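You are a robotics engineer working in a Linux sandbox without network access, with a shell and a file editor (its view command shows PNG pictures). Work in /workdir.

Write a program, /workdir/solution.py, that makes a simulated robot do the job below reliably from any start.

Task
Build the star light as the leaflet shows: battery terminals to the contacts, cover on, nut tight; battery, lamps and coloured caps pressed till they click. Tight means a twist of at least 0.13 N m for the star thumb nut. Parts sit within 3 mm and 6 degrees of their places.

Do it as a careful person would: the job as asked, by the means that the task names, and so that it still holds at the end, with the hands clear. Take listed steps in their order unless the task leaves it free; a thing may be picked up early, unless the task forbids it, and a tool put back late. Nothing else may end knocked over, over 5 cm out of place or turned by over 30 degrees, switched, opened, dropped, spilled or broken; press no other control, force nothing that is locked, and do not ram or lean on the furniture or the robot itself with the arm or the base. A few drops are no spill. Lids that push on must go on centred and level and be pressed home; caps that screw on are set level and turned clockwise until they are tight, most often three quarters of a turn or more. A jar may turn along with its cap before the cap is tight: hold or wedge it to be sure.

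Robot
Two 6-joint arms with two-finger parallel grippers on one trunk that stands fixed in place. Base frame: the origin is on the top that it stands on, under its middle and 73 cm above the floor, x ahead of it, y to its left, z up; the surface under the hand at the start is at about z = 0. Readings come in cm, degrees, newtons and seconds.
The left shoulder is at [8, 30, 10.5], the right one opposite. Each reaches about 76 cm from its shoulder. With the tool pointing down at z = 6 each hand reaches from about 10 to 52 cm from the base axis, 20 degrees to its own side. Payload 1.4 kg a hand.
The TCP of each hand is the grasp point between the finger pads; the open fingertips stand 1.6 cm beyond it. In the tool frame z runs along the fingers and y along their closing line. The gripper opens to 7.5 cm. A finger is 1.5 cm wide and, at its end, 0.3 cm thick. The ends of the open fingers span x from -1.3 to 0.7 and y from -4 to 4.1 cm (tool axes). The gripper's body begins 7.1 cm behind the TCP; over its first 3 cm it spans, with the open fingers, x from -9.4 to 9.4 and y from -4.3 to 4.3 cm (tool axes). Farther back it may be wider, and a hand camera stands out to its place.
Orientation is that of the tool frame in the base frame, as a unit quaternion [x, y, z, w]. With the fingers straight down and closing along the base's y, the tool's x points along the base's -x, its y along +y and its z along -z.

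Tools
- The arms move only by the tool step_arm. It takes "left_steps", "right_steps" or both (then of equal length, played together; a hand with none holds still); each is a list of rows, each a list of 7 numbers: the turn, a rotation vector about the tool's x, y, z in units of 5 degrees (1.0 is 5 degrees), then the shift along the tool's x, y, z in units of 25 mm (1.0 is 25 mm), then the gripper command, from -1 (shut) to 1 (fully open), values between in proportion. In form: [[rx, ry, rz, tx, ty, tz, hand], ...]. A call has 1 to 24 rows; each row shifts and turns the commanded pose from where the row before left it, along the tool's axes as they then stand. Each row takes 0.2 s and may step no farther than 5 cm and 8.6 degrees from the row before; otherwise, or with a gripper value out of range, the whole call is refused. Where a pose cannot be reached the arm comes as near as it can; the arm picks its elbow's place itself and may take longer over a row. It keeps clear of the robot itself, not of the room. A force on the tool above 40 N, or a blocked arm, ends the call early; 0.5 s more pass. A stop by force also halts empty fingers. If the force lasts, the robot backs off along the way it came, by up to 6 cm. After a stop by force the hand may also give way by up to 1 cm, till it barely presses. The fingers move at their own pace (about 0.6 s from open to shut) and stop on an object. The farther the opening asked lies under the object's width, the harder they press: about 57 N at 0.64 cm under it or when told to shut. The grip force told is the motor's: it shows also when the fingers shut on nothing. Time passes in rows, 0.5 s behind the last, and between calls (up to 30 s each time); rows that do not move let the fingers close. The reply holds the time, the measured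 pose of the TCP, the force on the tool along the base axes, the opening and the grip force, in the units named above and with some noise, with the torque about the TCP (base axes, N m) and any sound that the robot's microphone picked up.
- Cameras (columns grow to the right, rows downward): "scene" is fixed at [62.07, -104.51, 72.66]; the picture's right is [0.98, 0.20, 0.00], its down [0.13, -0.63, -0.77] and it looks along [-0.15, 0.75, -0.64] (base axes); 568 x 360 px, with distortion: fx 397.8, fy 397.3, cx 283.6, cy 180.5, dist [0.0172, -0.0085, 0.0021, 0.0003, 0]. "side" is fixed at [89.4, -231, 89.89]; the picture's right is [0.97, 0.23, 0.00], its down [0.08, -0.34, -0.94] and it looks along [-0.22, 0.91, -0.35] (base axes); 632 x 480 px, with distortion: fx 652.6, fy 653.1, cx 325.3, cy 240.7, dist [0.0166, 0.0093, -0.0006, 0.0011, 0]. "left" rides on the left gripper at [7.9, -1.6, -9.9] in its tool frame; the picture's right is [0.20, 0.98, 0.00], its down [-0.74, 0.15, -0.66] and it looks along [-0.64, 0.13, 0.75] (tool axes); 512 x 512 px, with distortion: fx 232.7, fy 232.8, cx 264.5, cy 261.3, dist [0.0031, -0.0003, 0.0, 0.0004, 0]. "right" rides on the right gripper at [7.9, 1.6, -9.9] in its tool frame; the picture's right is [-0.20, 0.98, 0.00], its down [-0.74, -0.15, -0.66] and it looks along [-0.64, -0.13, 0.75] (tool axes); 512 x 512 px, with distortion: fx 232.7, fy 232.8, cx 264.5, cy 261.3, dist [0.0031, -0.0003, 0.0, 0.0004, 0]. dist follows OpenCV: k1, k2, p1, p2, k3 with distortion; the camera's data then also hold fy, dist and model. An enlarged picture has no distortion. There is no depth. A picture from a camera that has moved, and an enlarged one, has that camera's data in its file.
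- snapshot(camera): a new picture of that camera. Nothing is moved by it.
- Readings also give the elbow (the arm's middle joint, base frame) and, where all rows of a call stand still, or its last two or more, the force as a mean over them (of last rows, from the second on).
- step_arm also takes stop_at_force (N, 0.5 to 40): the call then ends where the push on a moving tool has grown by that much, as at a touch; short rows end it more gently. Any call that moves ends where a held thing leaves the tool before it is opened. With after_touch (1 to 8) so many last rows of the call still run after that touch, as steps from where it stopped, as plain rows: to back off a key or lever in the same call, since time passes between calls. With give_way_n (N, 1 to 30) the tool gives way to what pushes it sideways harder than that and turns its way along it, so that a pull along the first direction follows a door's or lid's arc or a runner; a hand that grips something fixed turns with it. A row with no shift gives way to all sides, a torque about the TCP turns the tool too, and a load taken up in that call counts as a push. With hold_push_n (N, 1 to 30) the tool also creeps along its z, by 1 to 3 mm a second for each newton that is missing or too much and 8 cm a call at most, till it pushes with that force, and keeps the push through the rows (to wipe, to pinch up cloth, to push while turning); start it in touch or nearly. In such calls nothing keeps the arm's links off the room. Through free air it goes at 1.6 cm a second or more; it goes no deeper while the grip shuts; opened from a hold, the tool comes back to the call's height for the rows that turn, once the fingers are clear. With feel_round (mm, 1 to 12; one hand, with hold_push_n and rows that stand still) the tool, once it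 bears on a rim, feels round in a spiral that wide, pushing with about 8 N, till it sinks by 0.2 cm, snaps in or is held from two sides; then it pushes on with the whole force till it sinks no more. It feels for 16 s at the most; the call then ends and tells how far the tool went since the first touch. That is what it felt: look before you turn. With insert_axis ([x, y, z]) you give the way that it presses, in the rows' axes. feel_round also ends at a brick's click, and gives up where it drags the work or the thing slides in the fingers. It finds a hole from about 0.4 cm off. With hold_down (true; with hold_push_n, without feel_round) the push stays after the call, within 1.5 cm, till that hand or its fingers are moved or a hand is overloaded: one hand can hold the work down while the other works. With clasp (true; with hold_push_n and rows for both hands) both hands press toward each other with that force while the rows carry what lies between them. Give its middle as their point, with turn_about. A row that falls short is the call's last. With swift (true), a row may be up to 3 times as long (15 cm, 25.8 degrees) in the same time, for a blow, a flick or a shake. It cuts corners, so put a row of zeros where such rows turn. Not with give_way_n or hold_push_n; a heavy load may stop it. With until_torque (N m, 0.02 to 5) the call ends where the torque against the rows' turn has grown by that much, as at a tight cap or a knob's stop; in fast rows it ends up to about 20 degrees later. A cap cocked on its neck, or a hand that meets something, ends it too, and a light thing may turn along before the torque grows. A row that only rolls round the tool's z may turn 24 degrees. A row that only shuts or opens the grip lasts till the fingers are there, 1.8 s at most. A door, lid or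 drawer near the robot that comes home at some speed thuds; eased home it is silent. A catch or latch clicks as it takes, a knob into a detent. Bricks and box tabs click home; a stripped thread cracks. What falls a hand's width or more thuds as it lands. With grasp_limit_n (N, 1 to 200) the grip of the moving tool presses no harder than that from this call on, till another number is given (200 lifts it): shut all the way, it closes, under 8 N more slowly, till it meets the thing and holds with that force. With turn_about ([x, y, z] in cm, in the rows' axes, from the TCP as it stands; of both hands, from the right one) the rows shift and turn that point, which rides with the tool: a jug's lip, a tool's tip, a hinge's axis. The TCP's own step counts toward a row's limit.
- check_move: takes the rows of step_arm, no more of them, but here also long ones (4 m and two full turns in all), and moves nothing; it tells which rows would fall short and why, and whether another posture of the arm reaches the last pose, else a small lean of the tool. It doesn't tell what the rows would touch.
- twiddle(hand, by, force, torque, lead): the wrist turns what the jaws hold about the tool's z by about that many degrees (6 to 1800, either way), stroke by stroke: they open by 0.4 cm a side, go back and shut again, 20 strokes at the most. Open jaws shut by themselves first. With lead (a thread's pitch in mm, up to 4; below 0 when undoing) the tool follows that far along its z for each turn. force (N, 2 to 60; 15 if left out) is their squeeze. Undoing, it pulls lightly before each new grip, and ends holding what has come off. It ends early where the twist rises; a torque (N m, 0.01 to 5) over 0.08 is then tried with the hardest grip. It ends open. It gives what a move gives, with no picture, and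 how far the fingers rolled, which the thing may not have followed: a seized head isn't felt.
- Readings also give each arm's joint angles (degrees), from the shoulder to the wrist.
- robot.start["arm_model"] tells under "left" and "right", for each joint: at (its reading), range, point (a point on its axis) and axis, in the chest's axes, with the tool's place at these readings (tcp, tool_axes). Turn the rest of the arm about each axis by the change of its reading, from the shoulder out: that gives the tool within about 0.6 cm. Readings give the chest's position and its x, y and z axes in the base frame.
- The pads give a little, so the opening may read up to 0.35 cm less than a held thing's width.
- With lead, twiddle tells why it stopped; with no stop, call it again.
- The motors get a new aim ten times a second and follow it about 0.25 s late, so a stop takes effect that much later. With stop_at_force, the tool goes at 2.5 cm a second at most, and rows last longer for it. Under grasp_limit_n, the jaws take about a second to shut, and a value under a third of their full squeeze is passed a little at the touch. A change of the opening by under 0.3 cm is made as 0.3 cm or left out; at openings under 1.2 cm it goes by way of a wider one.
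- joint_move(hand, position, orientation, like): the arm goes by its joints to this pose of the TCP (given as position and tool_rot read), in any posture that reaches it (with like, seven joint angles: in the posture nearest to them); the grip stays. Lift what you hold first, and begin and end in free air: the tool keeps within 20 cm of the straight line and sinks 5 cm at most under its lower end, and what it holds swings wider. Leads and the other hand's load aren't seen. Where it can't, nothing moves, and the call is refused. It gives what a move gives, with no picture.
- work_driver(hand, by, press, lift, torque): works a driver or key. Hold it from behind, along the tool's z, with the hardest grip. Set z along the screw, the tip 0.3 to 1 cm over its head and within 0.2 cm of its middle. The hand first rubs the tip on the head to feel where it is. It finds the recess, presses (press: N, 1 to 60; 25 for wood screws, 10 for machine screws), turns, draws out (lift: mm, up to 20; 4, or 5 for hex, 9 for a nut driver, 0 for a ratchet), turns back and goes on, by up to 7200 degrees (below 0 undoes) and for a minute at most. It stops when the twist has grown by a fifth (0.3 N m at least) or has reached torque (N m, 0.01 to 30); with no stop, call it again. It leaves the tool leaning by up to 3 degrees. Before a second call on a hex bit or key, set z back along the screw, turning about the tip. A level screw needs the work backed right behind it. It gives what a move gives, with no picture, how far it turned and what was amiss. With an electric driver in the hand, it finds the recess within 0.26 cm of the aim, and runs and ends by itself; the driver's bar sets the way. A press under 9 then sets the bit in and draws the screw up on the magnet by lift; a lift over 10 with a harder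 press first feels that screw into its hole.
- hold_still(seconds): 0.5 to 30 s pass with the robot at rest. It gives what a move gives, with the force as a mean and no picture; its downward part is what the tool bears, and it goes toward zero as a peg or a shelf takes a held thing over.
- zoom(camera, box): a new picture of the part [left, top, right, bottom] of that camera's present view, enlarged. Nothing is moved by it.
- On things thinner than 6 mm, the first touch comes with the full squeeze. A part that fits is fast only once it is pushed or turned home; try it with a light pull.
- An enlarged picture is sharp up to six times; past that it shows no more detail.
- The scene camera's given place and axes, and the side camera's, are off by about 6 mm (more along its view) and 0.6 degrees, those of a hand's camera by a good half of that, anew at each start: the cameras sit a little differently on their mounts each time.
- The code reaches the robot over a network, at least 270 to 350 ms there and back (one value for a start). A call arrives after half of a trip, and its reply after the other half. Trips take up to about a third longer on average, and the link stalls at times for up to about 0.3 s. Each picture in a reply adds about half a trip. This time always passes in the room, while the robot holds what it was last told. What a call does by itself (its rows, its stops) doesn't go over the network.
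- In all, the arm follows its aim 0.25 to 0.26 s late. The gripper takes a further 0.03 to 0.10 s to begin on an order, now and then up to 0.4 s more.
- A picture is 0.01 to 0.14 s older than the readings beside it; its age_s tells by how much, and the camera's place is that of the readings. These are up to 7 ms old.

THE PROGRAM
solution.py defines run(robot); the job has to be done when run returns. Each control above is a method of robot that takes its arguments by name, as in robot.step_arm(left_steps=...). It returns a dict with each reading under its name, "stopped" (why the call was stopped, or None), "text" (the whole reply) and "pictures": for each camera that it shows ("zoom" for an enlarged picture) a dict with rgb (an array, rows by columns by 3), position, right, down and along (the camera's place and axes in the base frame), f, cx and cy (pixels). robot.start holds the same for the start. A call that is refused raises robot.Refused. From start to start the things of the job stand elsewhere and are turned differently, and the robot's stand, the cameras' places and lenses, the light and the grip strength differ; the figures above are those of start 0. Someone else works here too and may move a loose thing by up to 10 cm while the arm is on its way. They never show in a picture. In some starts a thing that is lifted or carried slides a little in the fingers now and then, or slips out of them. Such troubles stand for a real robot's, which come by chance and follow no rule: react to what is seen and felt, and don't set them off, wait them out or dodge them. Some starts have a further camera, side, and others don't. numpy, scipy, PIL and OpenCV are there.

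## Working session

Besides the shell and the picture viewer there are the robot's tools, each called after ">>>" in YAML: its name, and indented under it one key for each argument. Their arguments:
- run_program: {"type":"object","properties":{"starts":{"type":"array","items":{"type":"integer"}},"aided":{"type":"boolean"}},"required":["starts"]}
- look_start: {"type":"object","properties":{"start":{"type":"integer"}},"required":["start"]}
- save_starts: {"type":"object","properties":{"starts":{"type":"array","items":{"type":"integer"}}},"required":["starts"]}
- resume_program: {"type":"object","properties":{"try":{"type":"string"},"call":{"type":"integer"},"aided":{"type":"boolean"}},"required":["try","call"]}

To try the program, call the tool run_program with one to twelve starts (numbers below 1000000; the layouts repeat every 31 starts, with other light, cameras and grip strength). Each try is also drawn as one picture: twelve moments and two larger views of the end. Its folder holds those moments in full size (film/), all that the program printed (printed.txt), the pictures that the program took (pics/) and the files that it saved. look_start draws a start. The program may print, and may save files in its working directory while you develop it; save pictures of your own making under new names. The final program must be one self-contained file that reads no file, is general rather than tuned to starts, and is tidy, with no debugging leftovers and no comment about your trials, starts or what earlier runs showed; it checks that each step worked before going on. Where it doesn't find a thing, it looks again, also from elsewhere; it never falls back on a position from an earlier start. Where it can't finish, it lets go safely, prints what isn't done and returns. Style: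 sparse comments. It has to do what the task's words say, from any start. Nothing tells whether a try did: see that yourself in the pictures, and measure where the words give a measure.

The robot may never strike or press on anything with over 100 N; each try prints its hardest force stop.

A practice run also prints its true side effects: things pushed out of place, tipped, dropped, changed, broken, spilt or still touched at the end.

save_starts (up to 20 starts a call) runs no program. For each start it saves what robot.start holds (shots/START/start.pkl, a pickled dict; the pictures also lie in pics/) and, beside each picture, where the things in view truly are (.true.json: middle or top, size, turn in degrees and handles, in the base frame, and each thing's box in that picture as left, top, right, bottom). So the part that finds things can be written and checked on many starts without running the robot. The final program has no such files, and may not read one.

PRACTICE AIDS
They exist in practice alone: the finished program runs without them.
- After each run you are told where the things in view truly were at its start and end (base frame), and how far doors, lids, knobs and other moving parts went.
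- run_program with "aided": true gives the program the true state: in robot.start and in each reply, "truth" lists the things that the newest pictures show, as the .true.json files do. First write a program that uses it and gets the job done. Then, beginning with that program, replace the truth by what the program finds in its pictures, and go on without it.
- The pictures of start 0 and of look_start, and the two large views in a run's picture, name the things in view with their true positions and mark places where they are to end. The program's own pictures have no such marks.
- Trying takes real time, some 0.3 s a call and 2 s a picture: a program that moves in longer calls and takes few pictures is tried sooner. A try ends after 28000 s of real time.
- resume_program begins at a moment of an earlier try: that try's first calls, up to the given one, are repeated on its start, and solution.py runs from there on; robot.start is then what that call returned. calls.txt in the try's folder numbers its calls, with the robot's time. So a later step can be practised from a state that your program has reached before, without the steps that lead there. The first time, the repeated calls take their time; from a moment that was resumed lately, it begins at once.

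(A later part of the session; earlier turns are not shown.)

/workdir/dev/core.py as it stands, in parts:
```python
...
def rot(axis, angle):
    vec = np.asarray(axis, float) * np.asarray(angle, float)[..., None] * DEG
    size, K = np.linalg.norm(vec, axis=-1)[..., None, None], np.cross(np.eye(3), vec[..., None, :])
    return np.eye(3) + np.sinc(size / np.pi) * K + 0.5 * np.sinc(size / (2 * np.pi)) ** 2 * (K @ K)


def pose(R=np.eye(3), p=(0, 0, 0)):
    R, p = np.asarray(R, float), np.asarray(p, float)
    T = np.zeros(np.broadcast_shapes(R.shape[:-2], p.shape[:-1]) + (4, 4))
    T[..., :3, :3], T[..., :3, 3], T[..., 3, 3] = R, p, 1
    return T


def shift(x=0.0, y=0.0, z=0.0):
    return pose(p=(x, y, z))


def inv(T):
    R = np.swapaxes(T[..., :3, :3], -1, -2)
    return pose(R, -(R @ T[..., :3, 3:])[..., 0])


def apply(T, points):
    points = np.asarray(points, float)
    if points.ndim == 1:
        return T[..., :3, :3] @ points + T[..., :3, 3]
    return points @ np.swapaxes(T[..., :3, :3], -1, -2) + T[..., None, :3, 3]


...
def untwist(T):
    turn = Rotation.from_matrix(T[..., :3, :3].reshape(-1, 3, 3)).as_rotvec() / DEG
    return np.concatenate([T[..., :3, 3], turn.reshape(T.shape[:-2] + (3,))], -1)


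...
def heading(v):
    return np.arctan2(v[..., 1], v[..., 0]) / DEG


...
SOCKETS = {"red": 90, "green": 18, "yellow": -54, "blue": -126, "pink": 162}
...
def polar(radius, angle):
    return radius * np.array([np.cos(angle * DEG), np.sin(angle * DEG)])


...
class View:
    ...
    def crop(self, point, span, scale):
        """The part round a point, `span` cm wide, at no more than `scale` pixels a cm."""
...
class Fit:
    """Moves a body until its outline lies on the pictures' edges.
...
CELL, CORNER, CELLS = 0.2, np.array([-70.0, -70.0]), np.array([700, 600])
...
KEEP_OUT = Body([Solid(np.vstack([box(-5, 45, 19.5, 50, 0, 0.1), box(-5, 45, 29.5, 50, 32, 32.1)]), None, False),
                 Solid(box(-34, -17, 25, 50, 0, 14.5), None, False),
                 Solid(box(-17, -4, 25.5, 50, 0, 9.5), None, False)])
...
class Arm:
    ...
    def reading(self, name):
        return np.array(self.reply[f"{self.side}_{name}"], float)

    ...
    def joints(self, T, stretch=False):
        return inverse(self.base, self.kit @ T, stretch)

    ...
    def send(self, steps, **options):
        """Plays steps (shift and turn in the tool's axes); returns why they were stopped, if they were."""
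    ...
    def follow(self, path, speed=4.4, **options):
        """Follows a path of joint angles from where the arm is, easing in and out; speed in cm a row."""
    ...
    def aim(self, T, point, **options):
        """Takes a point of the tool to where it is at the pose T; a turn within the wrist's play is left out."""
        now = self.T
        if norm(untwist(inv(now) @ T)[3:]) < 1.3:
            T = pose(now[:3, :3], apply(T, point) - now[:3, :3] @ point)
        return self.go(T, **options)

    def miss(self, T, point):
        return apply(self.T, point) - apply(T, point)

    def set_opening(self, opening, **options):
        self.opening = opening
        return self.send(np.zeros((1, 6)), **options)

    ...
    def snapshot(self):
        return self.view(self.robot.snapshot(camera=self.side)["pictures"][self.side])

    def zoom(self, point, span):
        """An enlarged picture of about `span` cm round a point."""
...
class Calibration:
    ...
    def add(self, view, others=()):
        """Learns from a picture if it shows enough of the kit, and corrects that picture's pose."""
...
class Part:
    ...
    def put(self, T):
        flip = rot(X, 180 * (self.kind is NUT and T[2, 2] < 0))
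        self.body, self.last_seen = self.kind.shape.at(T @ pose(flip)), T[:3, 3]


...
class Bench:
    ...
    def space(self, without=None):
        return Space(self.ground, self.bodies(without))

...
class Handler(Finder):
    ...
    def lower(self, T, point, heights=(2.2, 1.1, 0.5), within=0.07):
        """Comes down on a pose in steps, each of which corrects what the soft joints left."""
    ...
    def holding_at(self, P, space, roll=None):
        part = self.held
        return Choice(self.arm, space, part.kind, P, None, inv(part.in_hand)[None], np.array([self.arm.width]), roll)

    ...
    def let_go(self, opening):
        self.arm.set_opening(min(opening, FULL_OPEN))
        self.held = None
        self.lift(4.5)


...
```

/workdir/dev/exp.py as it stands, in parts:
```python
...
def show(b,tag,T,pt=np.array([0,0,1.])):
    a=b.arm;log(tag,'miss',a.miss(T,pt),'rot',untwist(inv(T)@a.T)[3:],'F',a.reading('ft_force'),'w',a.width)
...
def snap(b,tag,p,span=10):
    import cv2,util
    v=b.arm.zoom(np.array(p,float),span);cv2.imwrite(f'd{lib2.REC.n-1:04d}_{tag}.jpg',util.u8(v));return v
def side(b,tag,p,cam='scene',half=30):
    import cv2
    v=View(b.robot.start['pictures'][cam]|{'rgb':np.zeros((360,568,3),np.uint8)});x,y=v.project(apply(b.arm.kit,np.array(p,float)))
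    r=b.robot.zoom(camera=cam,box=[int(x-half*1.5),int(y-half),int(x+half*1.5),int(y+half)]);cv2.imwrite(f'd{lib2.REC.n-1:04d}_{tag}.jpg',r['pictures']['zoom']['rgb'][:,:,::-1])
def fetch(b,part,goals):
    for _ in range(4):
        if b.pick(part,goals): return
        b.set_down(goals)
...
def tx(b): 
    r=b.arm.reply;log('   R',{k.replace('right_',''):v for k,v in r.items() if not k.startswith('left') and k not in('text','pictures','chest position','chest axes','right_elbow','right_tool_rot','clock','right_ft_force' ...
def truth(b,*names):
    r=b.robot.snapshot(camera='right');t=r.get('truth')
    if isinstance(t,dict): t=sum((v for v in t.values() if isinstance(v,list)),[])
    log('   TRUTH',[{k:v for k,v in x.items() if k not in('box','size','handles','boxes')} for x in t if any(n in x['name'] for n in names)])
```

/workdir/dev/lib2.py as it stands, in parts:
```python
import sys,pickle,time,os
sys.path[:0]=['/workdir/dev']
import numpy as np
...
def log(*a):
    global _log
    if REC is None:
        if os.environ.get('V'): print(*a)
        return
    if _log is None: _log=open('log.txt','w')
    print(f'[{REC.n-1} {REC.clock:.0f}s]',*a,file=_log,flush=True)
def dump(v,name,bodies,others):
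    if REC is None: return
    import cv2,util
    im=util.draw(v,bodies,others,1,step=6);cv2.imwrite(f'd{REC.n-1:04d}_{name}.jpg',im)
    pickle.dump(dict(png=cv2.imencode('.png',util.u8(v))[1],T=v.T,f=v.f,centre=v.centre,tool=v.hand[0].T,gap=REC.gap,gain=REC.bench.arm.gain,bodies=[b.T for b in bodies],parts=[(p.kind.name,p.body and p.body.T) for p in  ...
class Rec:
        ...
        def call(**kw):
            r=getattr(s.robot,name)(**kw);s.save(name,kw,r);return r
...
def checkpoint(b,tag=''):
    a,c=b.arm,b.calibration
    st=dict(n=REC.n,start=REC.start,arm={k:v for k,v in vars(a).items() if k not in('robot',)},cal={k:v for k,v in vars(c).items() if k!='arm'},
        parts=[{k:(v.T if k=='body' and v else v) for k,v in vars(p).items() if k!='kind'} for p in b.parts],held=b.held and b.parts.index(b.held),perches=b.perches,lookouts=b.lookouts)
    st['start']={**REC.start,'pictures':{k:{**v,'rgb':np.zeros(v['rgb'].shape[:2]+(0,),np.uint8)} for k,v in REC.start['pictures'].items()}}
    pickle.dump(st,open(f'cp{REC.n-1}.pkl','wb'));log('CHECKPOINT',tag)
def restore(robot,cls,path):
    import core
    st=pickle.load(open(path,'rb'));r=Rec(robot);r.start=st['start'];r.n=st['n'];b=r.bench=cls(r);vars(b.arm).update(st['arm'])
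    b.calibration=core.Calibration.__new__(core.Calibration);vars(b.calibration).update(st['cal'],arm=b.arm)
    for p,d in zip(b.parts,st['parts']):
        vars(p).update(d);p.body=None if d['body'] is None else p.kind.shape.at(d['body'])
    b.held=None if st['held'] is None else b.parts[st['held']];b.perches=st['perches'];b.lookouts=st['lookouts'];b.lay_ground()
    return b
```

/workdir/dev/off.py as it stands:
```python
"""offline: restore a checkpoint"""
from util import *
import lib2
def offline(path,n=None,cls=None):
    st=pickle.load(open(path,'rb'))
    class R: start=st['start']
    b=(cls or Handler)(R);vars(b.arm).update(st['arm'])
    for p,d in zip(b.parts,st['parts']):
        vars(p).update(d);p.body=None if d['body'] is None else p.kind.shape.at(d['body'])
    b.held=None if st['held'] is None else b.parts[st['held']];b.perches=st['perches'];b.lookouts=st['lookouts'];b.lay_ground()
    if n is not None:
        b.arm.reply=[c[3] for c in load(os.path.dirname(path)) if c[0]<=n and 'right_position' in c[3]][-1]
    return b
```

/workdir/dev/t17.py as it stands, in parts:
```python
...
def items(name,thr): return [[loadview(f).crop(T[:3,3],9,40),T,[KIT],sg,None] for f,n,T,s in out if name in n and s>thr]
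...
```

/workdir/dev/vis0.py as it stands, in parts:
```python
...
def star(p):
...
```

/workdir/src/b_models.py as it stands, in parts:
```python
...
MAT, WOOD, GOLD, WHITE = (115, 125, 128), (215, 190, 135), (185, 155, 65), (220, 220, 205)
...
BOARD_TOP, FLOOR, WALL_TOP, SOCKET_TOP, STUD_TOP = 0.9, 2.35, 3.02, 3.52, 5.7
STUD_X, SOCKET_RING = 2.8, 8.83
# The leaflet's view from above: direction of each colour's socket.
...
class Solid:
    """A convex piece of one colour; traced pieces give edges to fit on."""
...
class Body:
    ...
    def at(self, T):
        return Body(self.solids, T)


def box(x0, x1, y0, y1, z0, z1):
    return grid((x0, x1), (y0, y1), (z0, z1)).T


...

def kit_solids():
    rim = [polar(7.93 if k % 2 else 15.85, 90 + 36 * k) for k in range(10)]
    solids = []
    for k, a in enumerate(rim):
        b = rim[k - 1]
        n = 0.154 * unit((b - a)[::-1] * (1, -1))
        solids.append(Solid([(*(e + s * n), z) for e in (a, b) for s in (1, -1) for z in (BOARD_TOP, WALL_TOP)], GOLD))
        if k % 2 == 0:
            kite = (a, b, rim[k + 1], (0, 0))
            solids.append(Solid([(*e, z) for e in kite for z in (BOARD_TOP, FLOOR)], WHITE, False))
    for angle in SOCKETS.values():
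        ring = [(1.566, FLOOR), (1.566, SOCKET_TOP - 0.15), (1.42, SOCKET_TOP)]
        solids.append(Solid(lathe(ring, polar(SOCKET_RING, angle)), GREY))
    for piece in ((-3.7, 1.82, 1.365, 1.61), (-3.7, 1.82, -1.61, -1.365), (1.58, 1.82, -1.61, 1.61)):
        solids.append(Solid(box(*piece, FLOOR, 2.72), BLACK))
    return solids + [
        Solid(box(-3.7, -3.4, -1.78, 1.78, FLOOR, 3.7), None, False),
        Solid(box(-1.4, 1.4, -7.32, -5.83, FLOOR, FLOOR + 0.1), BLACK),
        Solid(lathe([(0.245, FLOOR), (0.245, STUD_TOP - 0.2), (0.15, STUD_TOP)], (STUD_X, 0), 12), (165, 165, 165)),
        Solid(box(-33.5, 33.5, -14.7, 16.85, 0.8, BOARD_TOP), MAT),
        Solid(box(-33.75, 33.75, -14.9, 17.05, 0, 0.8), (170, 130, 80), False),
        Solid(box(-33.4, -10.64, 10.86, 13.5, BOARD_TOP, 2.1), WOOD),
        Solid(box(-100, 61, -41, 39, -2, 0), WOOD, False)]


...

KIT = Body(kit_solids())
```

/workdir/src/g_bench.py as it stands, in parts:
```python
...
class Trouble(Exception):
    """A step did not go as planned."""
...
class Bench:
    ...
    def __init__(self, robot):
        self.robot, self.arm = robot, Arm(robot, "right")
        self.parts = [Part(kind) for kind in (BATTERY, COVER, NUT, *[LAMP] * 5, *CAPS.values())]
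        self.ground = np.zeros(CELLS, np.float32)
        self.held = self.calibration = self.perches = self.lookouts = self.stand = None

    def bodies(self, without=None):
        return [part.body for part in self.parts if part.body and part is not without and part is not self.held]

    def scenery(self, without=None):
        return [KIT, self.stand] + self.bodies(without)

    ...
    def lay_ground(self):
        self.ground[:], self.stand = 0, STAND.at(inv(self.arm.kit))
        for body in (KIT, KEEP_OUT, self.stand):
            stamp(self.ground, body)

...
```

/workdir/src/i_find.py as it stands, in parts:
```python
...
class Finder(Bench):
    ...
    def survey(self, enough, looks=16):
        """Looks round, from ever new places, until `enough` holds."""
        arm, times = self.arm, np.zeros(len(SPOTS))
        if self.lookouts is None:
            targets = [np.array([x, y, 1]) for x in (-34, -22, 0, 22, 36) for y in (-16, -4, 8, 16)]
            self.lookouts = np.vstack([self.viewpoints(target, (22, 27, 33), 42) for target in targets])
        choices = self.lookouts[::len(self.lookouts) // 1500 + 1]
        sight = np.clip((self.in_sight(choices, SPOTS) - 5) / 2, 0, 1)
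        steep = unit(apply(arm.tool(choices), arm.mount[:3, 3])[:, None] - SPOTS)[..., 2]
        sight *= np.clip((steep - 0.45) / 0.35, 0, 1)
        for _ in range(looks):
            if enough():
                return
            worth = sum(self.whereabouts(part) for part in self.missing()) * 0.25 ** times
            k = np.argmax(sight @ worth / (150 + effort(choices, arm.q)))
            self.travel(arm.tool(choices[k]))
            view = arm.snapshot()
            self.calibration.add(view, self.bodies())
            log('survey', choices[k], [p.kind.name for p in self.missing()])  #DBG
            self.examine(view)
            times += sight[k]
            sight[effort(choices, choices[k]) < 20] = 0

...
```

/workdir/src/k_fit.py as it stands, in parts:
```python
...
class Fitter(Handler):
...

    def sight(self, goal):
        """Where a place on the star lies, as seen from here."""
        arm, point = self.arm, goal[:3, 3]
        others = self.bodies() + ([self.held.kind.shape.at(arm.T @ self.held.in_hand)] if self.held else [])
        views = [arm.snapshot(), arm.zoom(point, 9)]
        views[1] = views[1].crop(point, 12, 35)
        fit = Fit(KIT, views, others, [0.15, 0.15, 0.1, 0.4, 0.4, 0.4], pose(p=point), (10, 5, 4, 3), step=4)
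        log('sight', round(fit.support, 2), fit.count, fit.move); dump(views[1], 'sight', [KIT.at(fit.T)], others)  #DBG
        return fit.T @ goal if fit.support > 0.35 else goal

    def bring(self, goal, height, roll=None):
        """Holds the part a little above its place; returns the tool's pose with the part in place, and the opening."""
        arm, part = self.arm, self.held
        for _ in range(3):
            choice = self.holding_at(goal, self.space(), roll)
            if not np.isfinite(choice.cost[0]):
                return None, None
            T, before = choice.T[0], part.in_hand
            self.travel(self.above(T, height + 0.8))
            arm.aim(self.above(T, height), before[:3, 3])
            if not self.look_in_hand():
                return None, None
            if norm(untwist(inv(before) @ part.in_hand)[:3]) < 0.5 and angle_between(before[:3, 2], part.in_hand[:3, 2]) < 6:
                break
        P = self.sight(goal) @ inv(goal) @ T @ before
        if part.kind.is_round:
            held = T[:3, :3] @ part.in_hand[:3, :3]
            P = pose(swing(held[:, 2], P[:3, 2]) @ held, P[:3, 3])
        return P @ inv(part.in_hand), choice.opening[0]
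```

```bash
cd /workdir
python3 - <<'EOF'
p='src/b_models.py';s=open(p).read()
s=s.replace("def kit_solids():","def star_solids():")
s=s.replace("""(165, 165, 165)),
        Solid(box(-33.5, 33.5, -14.7, 16.85, 0.8, BOARD_TOP), MAT),
        Solid(box(-33.75, 33.75, -14.9, 17.05, 0, 0.8), (170, 130, 80), False),
        Solid(box(-33.4, -10.64, 10.86, 13.5, BOARD_TOP, 2.1), WOOD),
        Solid(box(-100, 61, -41, 39, -2, 0), WOOD, False)]
""","""(165, 165, 165))]


def board_solids():
    return [Solid(box(-33.5, 33.5, -14.7, 16.85, 0.8, BOARD_TOP), MAT),
            Solid(box(-33.75, 33.75, -14.9, 17.05, 0, 0.8), (170, 130, 80), False),
            Solid(box(-33.4, -10.64, 10.86, 13.5, BOARD_TOP, 2.1), WOOD),
            Solid(box(-100, 61, -41, 39, -2, 0), WOOD, False)]
""")
s=s.replace("KIT = Body(kit_solids())","STAR, BOARD = Body(star_solids()), Body(board_solids())\nKIT = Body(STAR.solids + BOARD.solids)")
s=s.replace("STUD_X, SOCKET_RING = 2.8, 8.83","BAY_FLOOR, STUD_X, SOCKET_RING, PITCH = 2.55, 2.8, 8.83, 0.08")
open(p,'w').write(s)
p='src/g_bench.py';s=open(p).read()
s=s.replace("self.ground = np.zeros(CELLS, np.float32)","self.star, self.ground = STAR, np.zeros(CELLS, np.float32)")
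s=s.replace("return [KIT, self.stand] + self.bodies(without)","return [self.star, BOARD, self.stand] + self.bodies(without)")
s=s.replace("for body in (KIT, KEEP_OUT, self.stand):","for body in (self.star, BOARD, KEEP_OUT, self.stand):")
open(p,'w').write(s)
p='src/i_find.py';s=open(p).read()
s=s.replace("""            self.calibration.add(view, self.bodies())
""","""            if self.star is STAR:
                self.calibration.add(view, self.bodies())
""")
open(p,'w').write(s)
p='src/k_fit.py';s=open(p).read()
a=s.index("    def sight(");b=s.index("    def bring(")
s=s[:a]+'''    def sight(self, place):
        """Where a place on the star lies, as seen from here; follows the star if it has slid."""
        arm, point = self.arm, apply(self.star.T, place[:3, 3])
        others = self.scenery()[1:] + ([self.held.kind.shape.at(arm.T @ self.held.in_hand)] if self.held else [])
        whole = arm.snapshot()
        fit = Fit(self.star, [whole], others, [0.4, 0.4, 0.1, 0.3, 0.3, 1.5], reaches=(12, 6, 4), step=4)
        if fit.support < 0.5:
            fit = Fit(self.star, [whole], others, [2, 2, 0.1, 0.3, 0.3, 10], reaches=(60, 40, 24, 12, 6, 4), step=4)
        if fit.support < 0.45:
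            raise Trouble("the star was not seen")
        self.move_star(fit.T)
        others = self.scenery()[1:] + others[len(self.scenery()) - 1:]
        views = [whole, arm.zoom(point, 9).crop(point, 12, 35)]
        fit = Fit(STAR.at(fit.T), views, others, [0.15, 0.15, 0.1, 0.4, 0.4, 0.4], pose(p=point), (5, 4, 3), step=4)
        log('sight', round(fit.support, 2), fit.count, untwist(fit.T), fit.move); dump(views[1], 'sight', [STAR.at(fit.T)], others)  #DBG
        return fit.T @ place

    def move_star(self, T):
        T = pose(rot(Z, heading(T[:3, 0])), (*T[:2, 3], 0))
        for part in self.parts:
            if part.fitted:
                part.put(T @ inv(self.star.T) @ part.body.T)
        self.star = STAR.at(T)
        self.lay_ground()

'''+s[b:]
s=s.replace("""    def bring(self, goal, height, roll=None):""","""    def bring(self, place, height, roll=None):""")
s=s.replace("""        arm, part = self.arm, self.held
        for _ in range(3):""","""        arm, part, goal = self.arm, self.held, self.star.T @ place
        for _ in range(3):""").replace("P = self.sight(goal) @","P = self.sight(place) @")
open(p,'w').write(s)
p='dev/exp.py';s=open(p).read()
s=s.replace("not in('text',","not in('truth','text',").replace("""[{k:v for k,v in x.items() if k not in('box','size','handles','boxes')} for""","""[(x['name'][-9:],x['centre'],x['yaw'],x['tilt']) for""")
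open(p,'w').write(s)
p='dev/lib2.py';s=open(p).read()
s=s.replace("perches=b.perches,lookouts=b.lookouts)","perches=b.perches,lookouts=b.lookouts,star=b.star.T)").replace("b.lookouts=st['lookouts'];b.lay_ground()","b.lookouts=st['lookouts'];b.star=core.STAR.at(st.get('star',np.eye(4)));b.lay_ground()")
s=s.replace("def restore(robot,cls,path):","def restore(robot,cls,path,n=None):").replace("r.n=st['n'];","r.n=st['n'] if n is None else n+1;").replace("vars(b.arm).update(st['arm'])\n","vars(b.arm).update(st['arm'])\n    if 'right_position' in robot.start: b.arm.reply=robot.start\n")
open(p,'w').write(s)
p='dev/off.py';s=open(p).read()
s=s.replace("b.lookouts=st['lookouts'];b.lay_ground()","b.lookouts=st['lookouts'];b.star=STAR.at(st.get('star',np.eye(4)));b.lay_ground()")
open(p,'w').write(s)
EOF
python3 build.py; sed -n 200,208p runs/015_start7/calls.txt; cat > solution.py <<'EOF'
import sys; sys.path.insert(0,'/workdir/dev')
from exp import *
def run(robot):
    b=restore(robot,Fitter,'/workdir/runs/015_start7/cp134.pkl',205);arm=b.arm
    b.parts[1].put(shift(0,0,3.7));nut=b.parts[2];H=nut.in_hand;pt=np.array([.06,-.12,1.2]);b.held=None;nut.put(shift(STUD_X,0,5.6));nut.fitted=True
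    arm.opening=3.6;R0=rot(Z,heading(arm.T[:3,0]))@rot(X,180)
    for k in range(4):
        axis=b.sight(shift(STUD_X,0,5.6))[:3,3];T=pose(R0,axis-R0@pt)
        arm.aim(T,pt);show(b,'at',T,pt);truth(b,'nut','case')
        arm.set_opening(0,grasp_limit_n=25);show(b,'closed',T,pt)
        checkpoint(b,'closed')
        def about(a): return pose(p=axis)@pose(rot(Z,-a))@pose(p=-axis)@T
        a=np.linspace(0,205,42)
        arm.send(np.zeros((4,6)),hold_push_n=8);show(b,'push',T,pt);tx(b)
        T=shift(z=arm.miss(T,pt)[2])@T
        for part_ in (a[1:21],a[21:]):
            st=arm.follow(arm.joints(about(part_)),until_torque=.2,hold_push_n=8);show(b,f'stroke {k}',T,pt);tx(b);truth(b,'nut','case')
            if st: break
        if st:
            arm.call('hold_still',seconds=1);tx(b)
            break
        T=pose(R0,axis-R0@pt)
        arm.set_opening(3.6)
        arm.follow(arm.joints(about(a[::-1])))
    checkpoint(b,'tight')
    snap(b,'nut',axis,8)
    b.let_go(5);truth(b,'nut','case','cover');snap(b,'nut',axis,8)
    checkpoint(b,'nut done')
EOF
```

```text
200 401.4 s step_arm
201 401.8 s snapshot
202 403.1 s step_arm
203 408.7 s step_arm
204 410.6 s step_arm
205 411.6 s step_arm
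206 413.4 s step_arm
207 413.7 s zoom
208 415.1 s step_arm
```

>>> resume_program:
  try: "015_start7"
  call: 205
  aided: true

```text
start 7: the program ran to its end; ended at 476 s after 40 calls; force stops 0; side effects: none; picture: runs/016_start7/film.png
truly, at the start (base frame, cm): star battery cover middle [20.0, 7.6, 2.0], turned -64.0 degrees; block battery middle [22.5, -4.2, 1.8], turned 49.0 degrees; star thumb nut middle [17.4, -12.6, 1.6], turned 95.0 degrees; push-in lamp middle [7.4, 0.8, 0.8], turned -49.0 degrees; red lamp cap middle [63.1, -45.4, 2.8], turned 158.0 degrees; push-in lamp middle [12.2, -8.4, 1.7], turned 126.0 degrees; green lamp cap middle [55.3, -33.3, 2.8], turned 83.0 degrees; push-in lamp middle [17.1, -3.8, 1.7], turned 59.0 degrees; yellow lamp cap middle [63.4, -32.8, 2.8], turned 121.0 degrees; push-in lamp middle [21.8, -10.5, 1.7], turned 30.0 degrees; blue lamp cap middle [70.9, -34.8, 2.8], turned 175.0 degrees; push-in lamp middle [26.1, 9.0, 1.7], turned -45.0 degrees; pink lamp cap middle [53.1, -43.2, 2.8], turned 29.0 degrees; star light case middle [43.6, -17.2, 3.3], turned -45.0 degrees; star light kit board middle [43.3, -17.5, 1.1], turned -45.0 degrees; kraft party bag middle [46.3, 19.4, 5.9]
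truly, at the end (base frame, cm): star battery cover middle [42.7, -18.0, 3.6], turned -45.0 degrees; star thumb nut middle [44.6, -20.0, 5.5], turned -160.0 degrees; push-in lamp middle [7.4, 0.8, 0.8], turned -49.0 degrees; red lamp cap middle [63.1, -45.4, 2.8], turned 157.0 degrees; push-in lamp middle [12.2, -8.4, 1.7], turned 126.0 degrees; green lamp cap middle [55.3, -33.3, 2.8], turned 83.0 degrees; push-in lamp middle [17.1, -3.8, 1.7], turned 59.0 degrees; yellow lamp cap middle [63.4, -32.8, 2.8], turned 121.0 degrees; push-in lamp middle [21.8, -10.5, 1.7], turned 30.0 degrees; blue lamp cap middle [70.8, -34.8, 2.8], turned 175.0 degrees; push-in lamp middle [26.1, 9.0, 1.7], turned -45.0 degrees; pink lamp cap middle [53.1, -43.2, 2.8], turned 29.0 degrees; star light case middle [43.7, -17.0, 3.3], turned -45.0 degrees; star light kit board middle [43.3, -17.5, 1.1], turned -45.0 degrees; favour box middle [10.5, 58.1, 3.3], turned 50.0 degrees; favour jar lid middle [57.6, 8.1, 8.1], turned 135.0 degrees
```

```bash
cd /workdir && ./L 016_start7 "sight" 330 | head -90
```

```text
[207 412s] sight 0.76 708 [-0.09 0.42 0.01 -0.06 0.3 0.65] [ 0. 0. -0. -0.04 0.05 0.02]
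[208 414s] at miss [-0.19 -0.17 -0.15] rot [-0.33 -0.04 0.02] F [ 0.1 1. -1.3] w 3.59
[209 414s] TRUTH [('thumb nut', [44.7, -20.0, 5.6], -105.0, 0), ('ight case', [43.8, -17.0, 3.3], -44.0, 0)]
[210 416s] closed miss [-0.18 0.16 0. ] rot [ 0.17 -0.5 -0.39] F [5.4 2.9 0.3] w 2.31
[210 416s] CHECKPOINT closed
[211 418s] push miss [-0.11 0.11 -0.17] rot [ 0.74 -0.05 -0.64] F [ 2.5 1.5 10.4] w 2.31
[211 418s] R {'stopped': None, 'mean force': [3.68, 2.46, 7.83], 'torque': [-0.01, 0.06, 0.01], 'grip_width': 2.31, 'grasp_force': 20.9, 'joint angles': [20.8, 26.8, 0.0, 83.7, 69.1, 88.8, -97.2], "right joints allow a turn about the tool's z of": [220.0, -20.0]}
[212 422s] stroke 0 miss [ 0.19 0.08 -0.23] rot [ 0.47 -0.26 99.05] F [ 5.2 0.5 11.4] w 2.29
[212 422s] R {'stopped': None, 'torque': [0.0, 0.02, 0.05], 'grip_width': 2.29, 'grasp_force': 22.1, 'joint angles': [14.5, 40.6, 0.0, 62.3, 76.8, 89.1, -3.7], "right joints allow a turn about the tool's z of": [120.0, -120.0]}
[213 422s] TRUTH [('thumb nut', [44.6, -20.0, 5.6], 159.0, 0), ('ight case', [43.7, -17.0, 3.3], -45.0, 0)]
[214 426s] stroke 0 miss [-0.13 -0.12 -0.49] rot [ 0.48 -0.36 -155.41] F [ 2.4 -1.3 9.8] w 2.16
[214 426s] R {'stopped': None, 'torque': [-0.12, -0.21, 0.06], 'grip_width': 2.16, 'grasp_force': 22.6, 'joint angles': [7.9, 27.9, 0.0, 83.3, 69.5, 88.9, 95.1], "right joints allow a turn about the tool's z of": [20.0, -220.0]}
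[215 426s] TRUTH [('thumb nut', [44.6, -20.0, 5.5], 69.0, 0), ('ight case', [43.7, -17.0, 3.3], -45.0, 0)]
[220 436s] sight 0.76 731 [-0.1 0.42 0.01 0.03 0.19 0.6 ] [ 0. 0. -0. -0.03 0.03 0.02]
[221 438s] at miss [-0.11 -0.16 -0.05] rot [-0.18 -0. -0.23] F [ 5.4 2.3 -0.1] w 3.56
[222 438s] TRUTH [('thumb nut', [44.6, -20.0, 5.5], 73.0, 0), ('ight case', [43.7, -17.0, 3.3], -45.0, 0)]
[223 441s] closed miss [-0.05 0.12 0.02] rot [ 0.51 -0.18 -1.15] F [5.5 2.3 0. ] w 2.31
[223 441s] CHECKPOINT closed
[224 442s] push miss [ 0.02 0.06 -0.14] rot [ 0.86 0.14 -1.15] F [2.1 1.9 9.8] w 2.31
[224 442s] R {'stopped': None, 'mean force': [3.24, 2.33, 7.2], 'torque': [0.01, 0.03, -0.03], 'grip_width': 2.31, 'grasp_force': 20.6, 'joint angles': [20.7, 26.6, 0.0, 83.9, 68.9, 89.0, -97.8], "right joints allow a turn about the tool's z of": [220.0, -10.0]}
[225 446s] stroke 1 miss [ 0.24 0.05 -0.14] rot [ 0.61 -0.51 98.47] F [ 0.8 -0.7 11.4] w 2.31
[225 446s] R {'stopped': None, 'torque': [0.0, 0.05, 0.03], 'grip_width': 2.31, 'grasp_force': 20.4, 'joint angles': [14.5, 40.3, 0.0, 62.6, 76.8, 89.0, -4.4], "right joints allow a turn about the tool's z of": [120.0, -120.0]}
[226 446s] TRUTH [('thumb nut', [44.6, -20.0, 5.5], -27.0, 0), ('ight case', [43.7, -17.0, 3.3], -45.0, 0)]
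[227 451s] stroke 1 miss [-0.08 -0.14 -0.21] rot [ 0.05 -1.01 -154.92] F [ 3.4 -1.5 8.2] w 2.3
[227 451s] R {'stopped': None, 'torque': [-0.02, -0.13, 0.1], 'grip_width': 2.3, 'grasp_force': 20.8, 'joint angles': [7.9, 28.1, 0.0, 82.2, 70.8, 89.1, 95.7], "right joints allow a turn about the tool's z of": [20.0, -220.0]}
[228 451s] TRUTH [('thumb nut', [44.6, -20.0, 5.5], -131.0, 0), ('ight case', [43.7, -17.0, 3.3], -45.0, 0)]
[233 461s] sight 0.77 733 [-0.02 0.37 0. 0.01 0.27 0.4 ] [ 0.01 0. -0. -0.04 0.05 0.02]
[234 463s] at miss [-0.08 0.11 -0.1 ] rot [-0.05 -0.22 -0.55] F [ 0.9 1. -2.1] w 3.6
[235 463s] TRUTH [('thumb nut', [44.6, -20.0, 5.5], -131.0, 0), ('ight case', [43.7, -17.0, 3.3], -45.0, 0)]
[236 465s] closed miss [-0.07 0.2 -0.02] rot [ 0.16 -0.09 -1.06] F [5.7 2.6 0. ] w 2.15
[236 465s] CHECKPOINT closed
[237 467s] push miss [-0.07 0.14 -0.19] rot [ 0.44 0.13 -1.15] F [3.1 2.2 9.7] w 2.15
[237 467s] R {'stopped': None, 'mean force': [3.93, 2.29, 7.25], 'torque': [0.01, 0.17, -0.09], 'grip_width': 2.15, 'grasp_force': 21.0, 'joint angles': [20.7, 27.0, 0.0, 83.5, 69.2, 89.1, -97.8], "right joints allow a turn about the tool's z of": [220.0, -10.0]}
[238 469s] STOP step_arm stopped in row 6 (right hand): the torque grew by the amount asked; the commanded pose is now the measured one
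[238 469s] stroke 2 miss [0.03 0.14 0.01] rot [ 0.26 0.03 29.46] F [4.6 3.3 5.2] w 2.16
[238 469s] R {'stopped': 'stopped in row 6 (right hand): the torque grew by the amount asked; the commanded pose is now the measured one', 'torque': [-0.01, -0.01, -0.19], 'grip_width': 2.16, 'grasp_force': 21.3, 'joint angles': [20.1, 32.9, 0.0, 74.5, 72.6, 89.0, -67.7], "right joints allow a turn about the tool's z of": [190.0
[239 469s] TRUTH [('thumb nut', [44.6, -20.0, 5.5], -160.0, 0), ('ight case', [43.7, -17.0, 3.3], -45.0, 0)]
[240 471s] R {'stopped': None, 'mean force': [3.92, 2.47, 4.89], 'torque': [0.01, -0.07, -0.17], 'grip_width': 2.15, 'grasp_force': 21.6, 'joint angles': [20.1, 32.8, 0.0, 74.6, 72.6, 89.0, -68.4]}
[240 471s] CHECKPOINT tight
[244 475s] TRUTH [('ery cover', [42.7, -18.0, 3.6], -45.0, 0), ('thumb nut', [44.6, -20.0, 5.5], -160.0, 0), ('ight case', [43.7, -17.0, 3.3], -45.0, 0)]
[245 475s] CHECKPOINT nut done
```

```bash
cd /workdir && cat > solution.py <<'EOF'
import sys; sys.path.insert(0,'/workdir/dev')
from exp import *
def run(robot):
    b=restore(robot,Fitter,'/workdir/runs/016_start7/cp236.pkl');arm=b.arm;pt=np.array([.06,-.12,1.2])
    T=arm.T;arm.send(np.zeros((4,6)),hold_push_n=8)
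    for k in range(40):
        if k==26: arm.set_opening(0,grasp_limit_n=200)
        arm.send([[0,0,0,0,0,3 if k<26 else 5]]+[[0]*6]*2,hold_push_n=8)
        t={x['name']:x for x in arm.reply['truth']}
        r=b.robot.snapshot(camera='right');t={x['name']:x for x in r['truth']}
        log(k,'rot',round(untwist(inv(T)@arm.T)[5],1),'tq',arm.reading('torque'),'w',arm.width,'F',arm.reading('mean force'),t['star thumb nut']['yaw'],t['star light case']['yaw'],t['star thumb nut']['centre'])
EOF
```

```text
(no output)
```

>>> resume_program:
  try: "016_start7"
  call: 236
  aided: true

```text
start 7: the program ran to its end; ended at 544 s after 82 calls; force stops 0; side effects: wk cover is still touched; wk nut is still touched; picture: runs/017_start7/film.png
truly, at the start (base frame, cm): star battery cover middle [20.0, 7.6, 2.0], turned -64.0 degrees; block battery middle [22.5, -4.2, 1.8], turned 49.0 degrees; star thumb nut middle [17.4, -12.6, 1.6], turned 95.0 degrees; push-in lamp middle [7.4, 0.8, 0.8], turned -49.0 degrees; red lamp cap middle [63.1, -45.4, 2.8], turned 158.0 degrees; push-in lamp middle [12.2, -8.4, 1.7], turned 126.0 degrees; green lamp cap middle [55.3, -33.3, 2.8], turned 83.0 degrees; push-in lamp middle [17.1, -3.8, 1.7], turned 59.0 degrees; yellow lamp cap middle [63.4, -32.8, 2.8], turned 121.0 degrees; push-in lamp middle [21.8, -10.5, 1.7], turned 30.0 degrees; blue lamp cap middle [70.9, -34.8, 2.8], turned 175.0 degrees; push-in lamp middle [26.1, 9.0, 1.7], turned -45.0 degrees; pink lamp cap middle [53.1, -43.2, 2.8], turned 29.0 degrees; star light case middle [43.6, -17.2, 3.3], turned -45.0 degrees; star light kit board middle [43.3, -17.5, 1.1], turned -45.0 degrees; kraft party bag middle [46.3, 19.4,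 5.9]
truly, at the end (base frame, cm): star battery cover middle [42.3, -18.3, 3.6], turned -46.0 degrees; star thumb nut middle [44.2, -20.4, 5.5], turned -165.0 degrees; push-in lamp middle [7.4, 0.8, 0.8], turned -49.0 degrees; red lamp cap middle [63.1, -45.4, 2.8], turned 157.0 degrees; push-in lamp middle [12.2, -8.4, 1.7], turned 126.0 degrees; green lamp cap middle [55.3, -33.3, 2.8], turned 83.0 degrees; push-in lamp middle [17.0, -3.8, 1.7], turned 59.0 degrees; yellow lamp cap middle [63.4, -32.8, 2.8], turned 121.0 degrees; push-in lamp middle [21.8, -10.5, 1.7], turned 30.0 degrees; blue lamp cap middle [70.8, -34.8, 2.8], turned 175.0 degrees; push-in lamp middle [26.1, 9.0, 1.7], turned -45.0 degrees; pink lamp cap middle [53.1, -43.2, 2.8], turned 29.0 degrees; star light case middle [43.3, -17.3, 3.3], turned -46.0 degrees; star light kit board middle [43.3, -17.5, 1.1], turned -45.0 degrees; favour box middle [10.5, 58.1, 3.3], turned 50.0 degrees; leaflet middle [75.7, -10.6, 13.3], turned -45.0 degrees
```

```bash
cd /workdir && ./L 017_start7 "rot" 200 | head -90
```

```text
[239 468s] 0 rot 2.3 tq [-0.04 -0.04 0.08] w 2.15 F [-4.93 0.07 5.99] -133.0 -45.0 [44.6, -20.0, 5.5]
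[241 470s] 1 rot 4.7 tq [-0.09 0.09 0.07] w 2.15 F [-3.34 0.54 10.01] -135.0 -45.0 [44.6, -20.0, 5.5]
[243 472s] 2 rot 8.0 tq [-0.02 0.11 0.1 ] w 2.15 F [-2.87 0.38 9.6 ] -138.0 -45.0 [44.6, -20.1, 5.5]
[245 474s] 3 rot 10.7 tq [-0.08 0.11 0.09] w 2.15 F [-4.7 -0.22 6.63] -141.0 -45.0 [44.6, -20.1, 5.5]
[247 476s] 4 rot 14.1 tq [-0.06 0.13 0.1 ] w 2.15 F [-1.97 1.07 11.07] -144.0 -45.0 [44.6, -20.1, 5.5]
[249 478s] 5 rot 16.7 tq [-0.03 0.12 0.09] w 2.15 F [-1.38 1.39 9.87] -147.0 -45.0 [44.6, -20.1, 5.5]
[251 479s] 6 rot 19.5 tq [0.01 0.14 0.15] w 2.15 F [-2.26 1.03 8.22] -149.0 -45.0 [44.6, -20.1, 5.5]
[253 481s] 7 rot 22.1 tq [-0.02 0.08 0.21] w 2.15 F [-1.2 0.58 8.46] -152.0 -45.0 [44.6, -20.1, 5.5]
[255 483s] 8 rot 25.0 tq [0.02 0.11 0.24] w 2.15 F [-1.98 0.44 7.91] -154.0 -45.0 [44.6, -20.1, 5.5]
[257 485s] 9 rot 27.4 tq [0. 0.06 0.28] w 2.15 F [-4.38 0.01 8.15] -157.0 -45.0 [44.6, -20.1, 5.5]
[259 487s] 10 rot 30.4 tq [-0.01 0.09 0.3 ] w 2.16 F [-3.64 0.01 9.8 ] -159.0 -45.0 [44.6, -20.1, 5.5]
[261 489s] 11 rot 32.9 tq [-0.05 0.13 0.33] w 2.16 F [-4.12 0.84 9.76] -161.0 -45.0 [44.6, -20.1, 5.5]
[263 491s] 12 rot 36.0 tq [-0.1 0.12 0.46] w 2.17 F [-2.86 0.88 9.16] -163.0 -45.0 [44.6, -20.1, 5.5]
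[265 492s] 13 rot 39.1 tq [-0.03 -0.03 0.38] w 2.2 F [-4.42 0.45 7.7 ] -164.0 -45.0 [44.6, -20.1, 5.5]
[267 494s] 14 rot 42.1 tq [-0.01 0.01 0.41] w 2.24 F [-3.7 0.37 10.79] -164.0 -45.0 [44.6, -20.1, 5.5]
[269 496s] 15 rot 45.4 tq [-0.05 -0.01 0.4 ] w 2.25 F [-5.08 0.66 7.58] -164.0 -45.0 [44.6, -20.1, 5.5]
[271 498s] 16 rot 48.0 tq [-0.13 0.1 0.36] w 2.27 F [-3.97 1.25 9.5 ] -164.0 -45.0 [44.6, -20.1, 5.5]
[273 500s] 17 rot 51.3 tq [-0.07 0.13 0.38] w 2.27 F [-1.91 2.12 10.98] -165.0 -45.0 [44.6, -20.1, 5.5]
[275 502s] 18 rot 54.4 tq [-0.06 0.12 0.28] w 2.29 F [-1.34 1.8 9.38] -165.0 -45.0 [44.6, -20.1, 5.5]
[277 504s] 19 rot 59.1 tq [-0.01 0.07 0.01] w 2.25 F [-1.35 0.88 7.85] -165.0 -45.0 [44.6, -20.1, 5.5]
[279 506s] 20 rot 61.8 tq [-0.03 0.09 0.04] w 2.21 F [0.13 1.36 9.24] -165.0 -45.0 [44.6, -20.1, 5.5]
[281 508s] 21 rot 64.7 tq [0. 0.05 0.1 ] w 2.18 F [-0.24 0.59 8.78] -165.0 -45.0 [44.6, -20.1, 5.5]
[283 510s] 22 rot 67.7 tq [-0.11 0. 0.1 ] w 2.15 F [-2.34 0.79 7.81] -165.0 -45.0 [44.6, -20.1, 5.5]
[285 512s] 23 rot 70.5 tq [0.02 0.1 0.1 ] w 2.15 F [ 0.7 1.45 10.47] -165.0 -45.0 [44.6, -20.1, 5.5]
[287 514s] 24 rot 73.3 tq [ 0.01 -0.01 0.15] w 2.12 F [2.01 1.29 9.98] -165.0 -45.0 [44.6, -20.1, 5.5]
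[289 516s] 25 rot 76.0 tq [0.02 0. 0.24] w 2.13 F [-0.57 0.53 8.78] -165.0 -45.0 [44.6, -20.1, 5.5]
[292 519s] 26 rot 79.4 tq [-0.02 0.3 0.42] w 2.09 F [-2.02 0.07 6.76] -165.0 -45.0 [44.6, -20.1, 5.5]
[293 521s] STOP step_arm stopped in row 3 (right hand): the held thing left the tool; the commanded pose is now the measured one
[294 521s] 27 rot 83.2 tq [-0.01 -0.02 -0.04] w 0.0 F [-1.81 0.62 0.43] -166.0 -46.0 [44.2, -20.4, 5.5]
[296 523s] 28 rot 86.2 tq [0. 0.11 0.06] w 0.0 F [4.91 1.03 8.68] -166.0 -46.0 [44.2, -20.4, 5.5]
[298 525s] 29 rot 91.4 tq [-0.07 0.12 0.04] w 0.0 F [ 1.63 -0.06 10.83] -166.0 -46.0 [44.2, -20.4, 5.5]
[300 527s] 30 rot 96.2 tq [-0.06 0.06 0.04] w 0.0 F [ 3.07 0.57 11.24] -166.0 -46.0 [44.2, -20.4, 5.5]
[302 528s] 31 rot 101.1 tq [-0.01 0.07 0.06] w 0.0 F [-1.96 -1.16 8.23] -166.0 -46.0 [44.2, -20.4, 5.5]
[304 530s] 32 rot 106.2 tq [-0.02 0.02 0.04] w 0.0 F [ 2.31 -0.24 10.5 ] -166.0 -46.0 [44.2, -20.4, 5.5]
[306 532s] 33 rot 111.2 tq [-0.07 0.09 0.12] w 0.0 F [ 1.31 -0.35 11.42] -166.0 -46.0 [44.2, -20.4, 5.5]
[308 534s] 34 rot 116.2 tq [0.07 0.02 0.12] w 0.0 F [ 4.12 -0.84 9.88] -166.0 -46.0 [44.2, -20.4, 5.5]
[310 536s] 35 rot 121.4 tq [0.03 0.12 0.07] w 0.0 F [ 2.77 -1.36 9.85] -165.0 -46.0 [44.2, -20.4, 5.5]
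[312 538s] 36 rot 126.3 tq [0.04 0.1 0.07] w 0.0 F [ 2.11 -1.93 8.08] -165.0 -46.0 [44.2, -20.4, 5.5]
[314 540s] 37 rot 131.0 tq [0. 0. 0.11] w 0.0 F [ 6.16 -0.97 9.88] -165.0 -46.0 [44.2, -20.4, 5.5]
[316 542s] 38 rot 136.2 tq [0.04 0.08 0.11] w 0.0 F [ 6.21 -1.38 9.68] -165.0 -46.0 [44.2, -20.4, 5.5]
[318 544s] 39 rot 141.2 tq [0.08 0.08 0.11] w 0.0 F [ 2.13 -2.38 7.7 ] -165.0 -46.0 [44.2, -20.4, 5.5]
```

```bash
cd /workdir
cat > solution.py <<'EOF'
import sys; sys.path.insert(0,'/workdir/dev')
from exp import *
def run(robot):
    b=restore(robot,Fitter,'/workdir/runs/016_start7/cp245.pkl');arm=b.arm
    free=[shift(*polar(SOCKET_RING,a),4.02) for a in SOCKETS.values()]
    for n,part in enumerate(b.parts[3:6]):
        goals=[b.star.T@shift(z=.5)@g for g in free]
        fetch(b,part,goals)
        k=np.argmin([b.holding_at(g,b.space()).cost[0] for g in goals]);place=free.pop(k)
        T,op=b.bring(shift(z=.5)@place,2.0);pt=apply(part.in_hand,[0,0,-1.4]);T=shift(z=-.5)@T
        log('tool z',T[:3,2],'q',arm.joints(T))
        b.lower(T,pt,(1.9,1.35));side(b,'side',place[:3,3],half=22);snap(b,'lamp',place[:3,3],8)
        checkpoint(b,'lamp above')
        down=[float(x) for x in -T[2,:3]]
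        if n==0:
            for h in (.9,.6,.3,0,-.3):
                arm.aim(shift(z=h)@T,pt,stop_at_force=10);show(b,f'down {h}',T,pt)
            for f in (10,20,30):
                arm.send(np.zeros((6,6)),hold_push_n=f,insert_axis=down);show(b,f'push {f}',T,pt);tx(b)
                if 'heard' in arm.reply: break
        else:
            arm.send(np.zeros((3,6)),hold_push_n=[0,10,28][n],insert_axis=down,feel_round=3);show(b,f'feel',T,pt);tx(b)
        truth(b,'lamp','case');side(b,'side',place[:3,3],half=22)
        b.let_go(op);snap(b,'after',place[:3,3],8);part.put(b.star.T@place);part.fitted=True;truth(b,'lamp','case')
        checkpoint(b,'lamp done')
EOF
sed -i "s/if any(n in x\['name'\] for n in names)\]/if any(n in x['name'] for n in names) and abs(x['centre'][0]-42.5)<13 and abs(x['centre'][1]+18)<13]/" dev/exp.py
```

```text
(no output)
```

>>> resume_program:
  try: "016_start7"
  call: 245
  aided: true

```text
start 7: the program crashed; ended at 567 s after 66 calls; force stops 0; side effects: wk lamp is still touched; picture: runs/018_start7/film.png
truly, at the start (base frame, cm): star battery cover middle [20.0, 7.6, 2.0], turned -64.0 degrees; block battery middle [22.5, -4.2, 1.8], turned 49.0 degrees; star thumb nut middle [17.4, -12.6, 1.6], turned 95.0 degrees; push-in lamp middle [7.4, 0.8, 0.8], turned -49.0 degrees; red lamp cap middle [63.1, -45.4, 2.8], turned 158.0 degrees; push-in lamp middle [12.2, -8.4, 1.7], turned 126.0 degrees; green lamp cap middle [55.3, -33.3, 2.8], turned 83.0 degrees; push-in lamp middle [17.1, -3.8, 1.7], turned 59.0 degrees; yellow lamp cap middle [63.4, -32.8, 2.8], turned 121.0 degrees; push-in lamp middle [21.8, -10.5, 1.7], turned 30.0 degrees; blue lamp cap middle [70.9, -34.8, 2.8], turned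 175.0 degrees; push-in lamp middle [26.1, 9.0, 1.7], turned -45.0 degrees; pink lamp cap middle [53.1, -43.2, 2.8], turned 29.0 degrees; star light case middle [43.6, -17.2, 3.3], turned -45.0 degrees; star light kit board middle [43.3, -17.5, 1.1], turned -45.0 degrees; kraft party bag middle [46.3, 19.4, 5.9]
truly, at the end (base frame, cm): star battery cover middle [42.7, -18.0, 3.6], turned -45.0 degrees; star thumb nut middle [44.6, -20.0, 5.5], turned -160.0 degrees; push-in lamp middle [33.9, -19.5, 4.2], turned -114.0 degrees; red lamp cap middle [63.1, -45.4, 2.8], turned 157.0 degrees; push-in lamp middle [12.2, -8.4, 1.7], turned 126.0 degrees; green lamp cap middle [55.3, -33.2, 2.8], turned 83.0 degrees; push-in lamp middle [17.1, -3.8, 1.7], turned 59.0 degrees; yellow lamp cap middle [63.4, -32.8, 2.8], turned 121.0 degrees; push-in lamp middle [21.8, -10.5, 5.5], turned 31.0 degrees; blue lamp cap middle [70.9, -34.8, 2.8], turned 175.0 degrees; push-in lamp middle [26.1, 9.0, 1.7], turned -45.0 degrees; pink lamp cap middle [53.1, -43.1, 2.8], turned 29.0 degrees; star light case middle [43.7, -17.0, 3.3], turned -45.0 degrees; star light kit board middle [43.3, -17.4, 1.1], turned -45.0 degrees; favour box middle [10.5, 58.1, 3.3], turned 50.0 degrees; car drawer middle [21.5, -1.1, -26.0], slid to 0.0 (shut 0.0, open 37.5)
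truly, parts that move: car drawer slides from 0 (shut) to 375 (open) mm: 0 at the start, 0 to 0 on the way, 0 at the end
Traceback (most recent call last):
  File "solution.py", line 8, in run
    fetch(b,part,goals)
    ~~~~~^^^^^^^^^^^^^^
  File "/workdir/dev/exp.py", line 17, in fetch
    b.set_down(goals)
    ~~~~~~~~~~^^^^^^^
  File "/workdir/dev/core.py", line 1381, in set_down
    raise Trouble(f"no place to set the {kind.name} down")
core.Trouble: no place to set the lamp down
```

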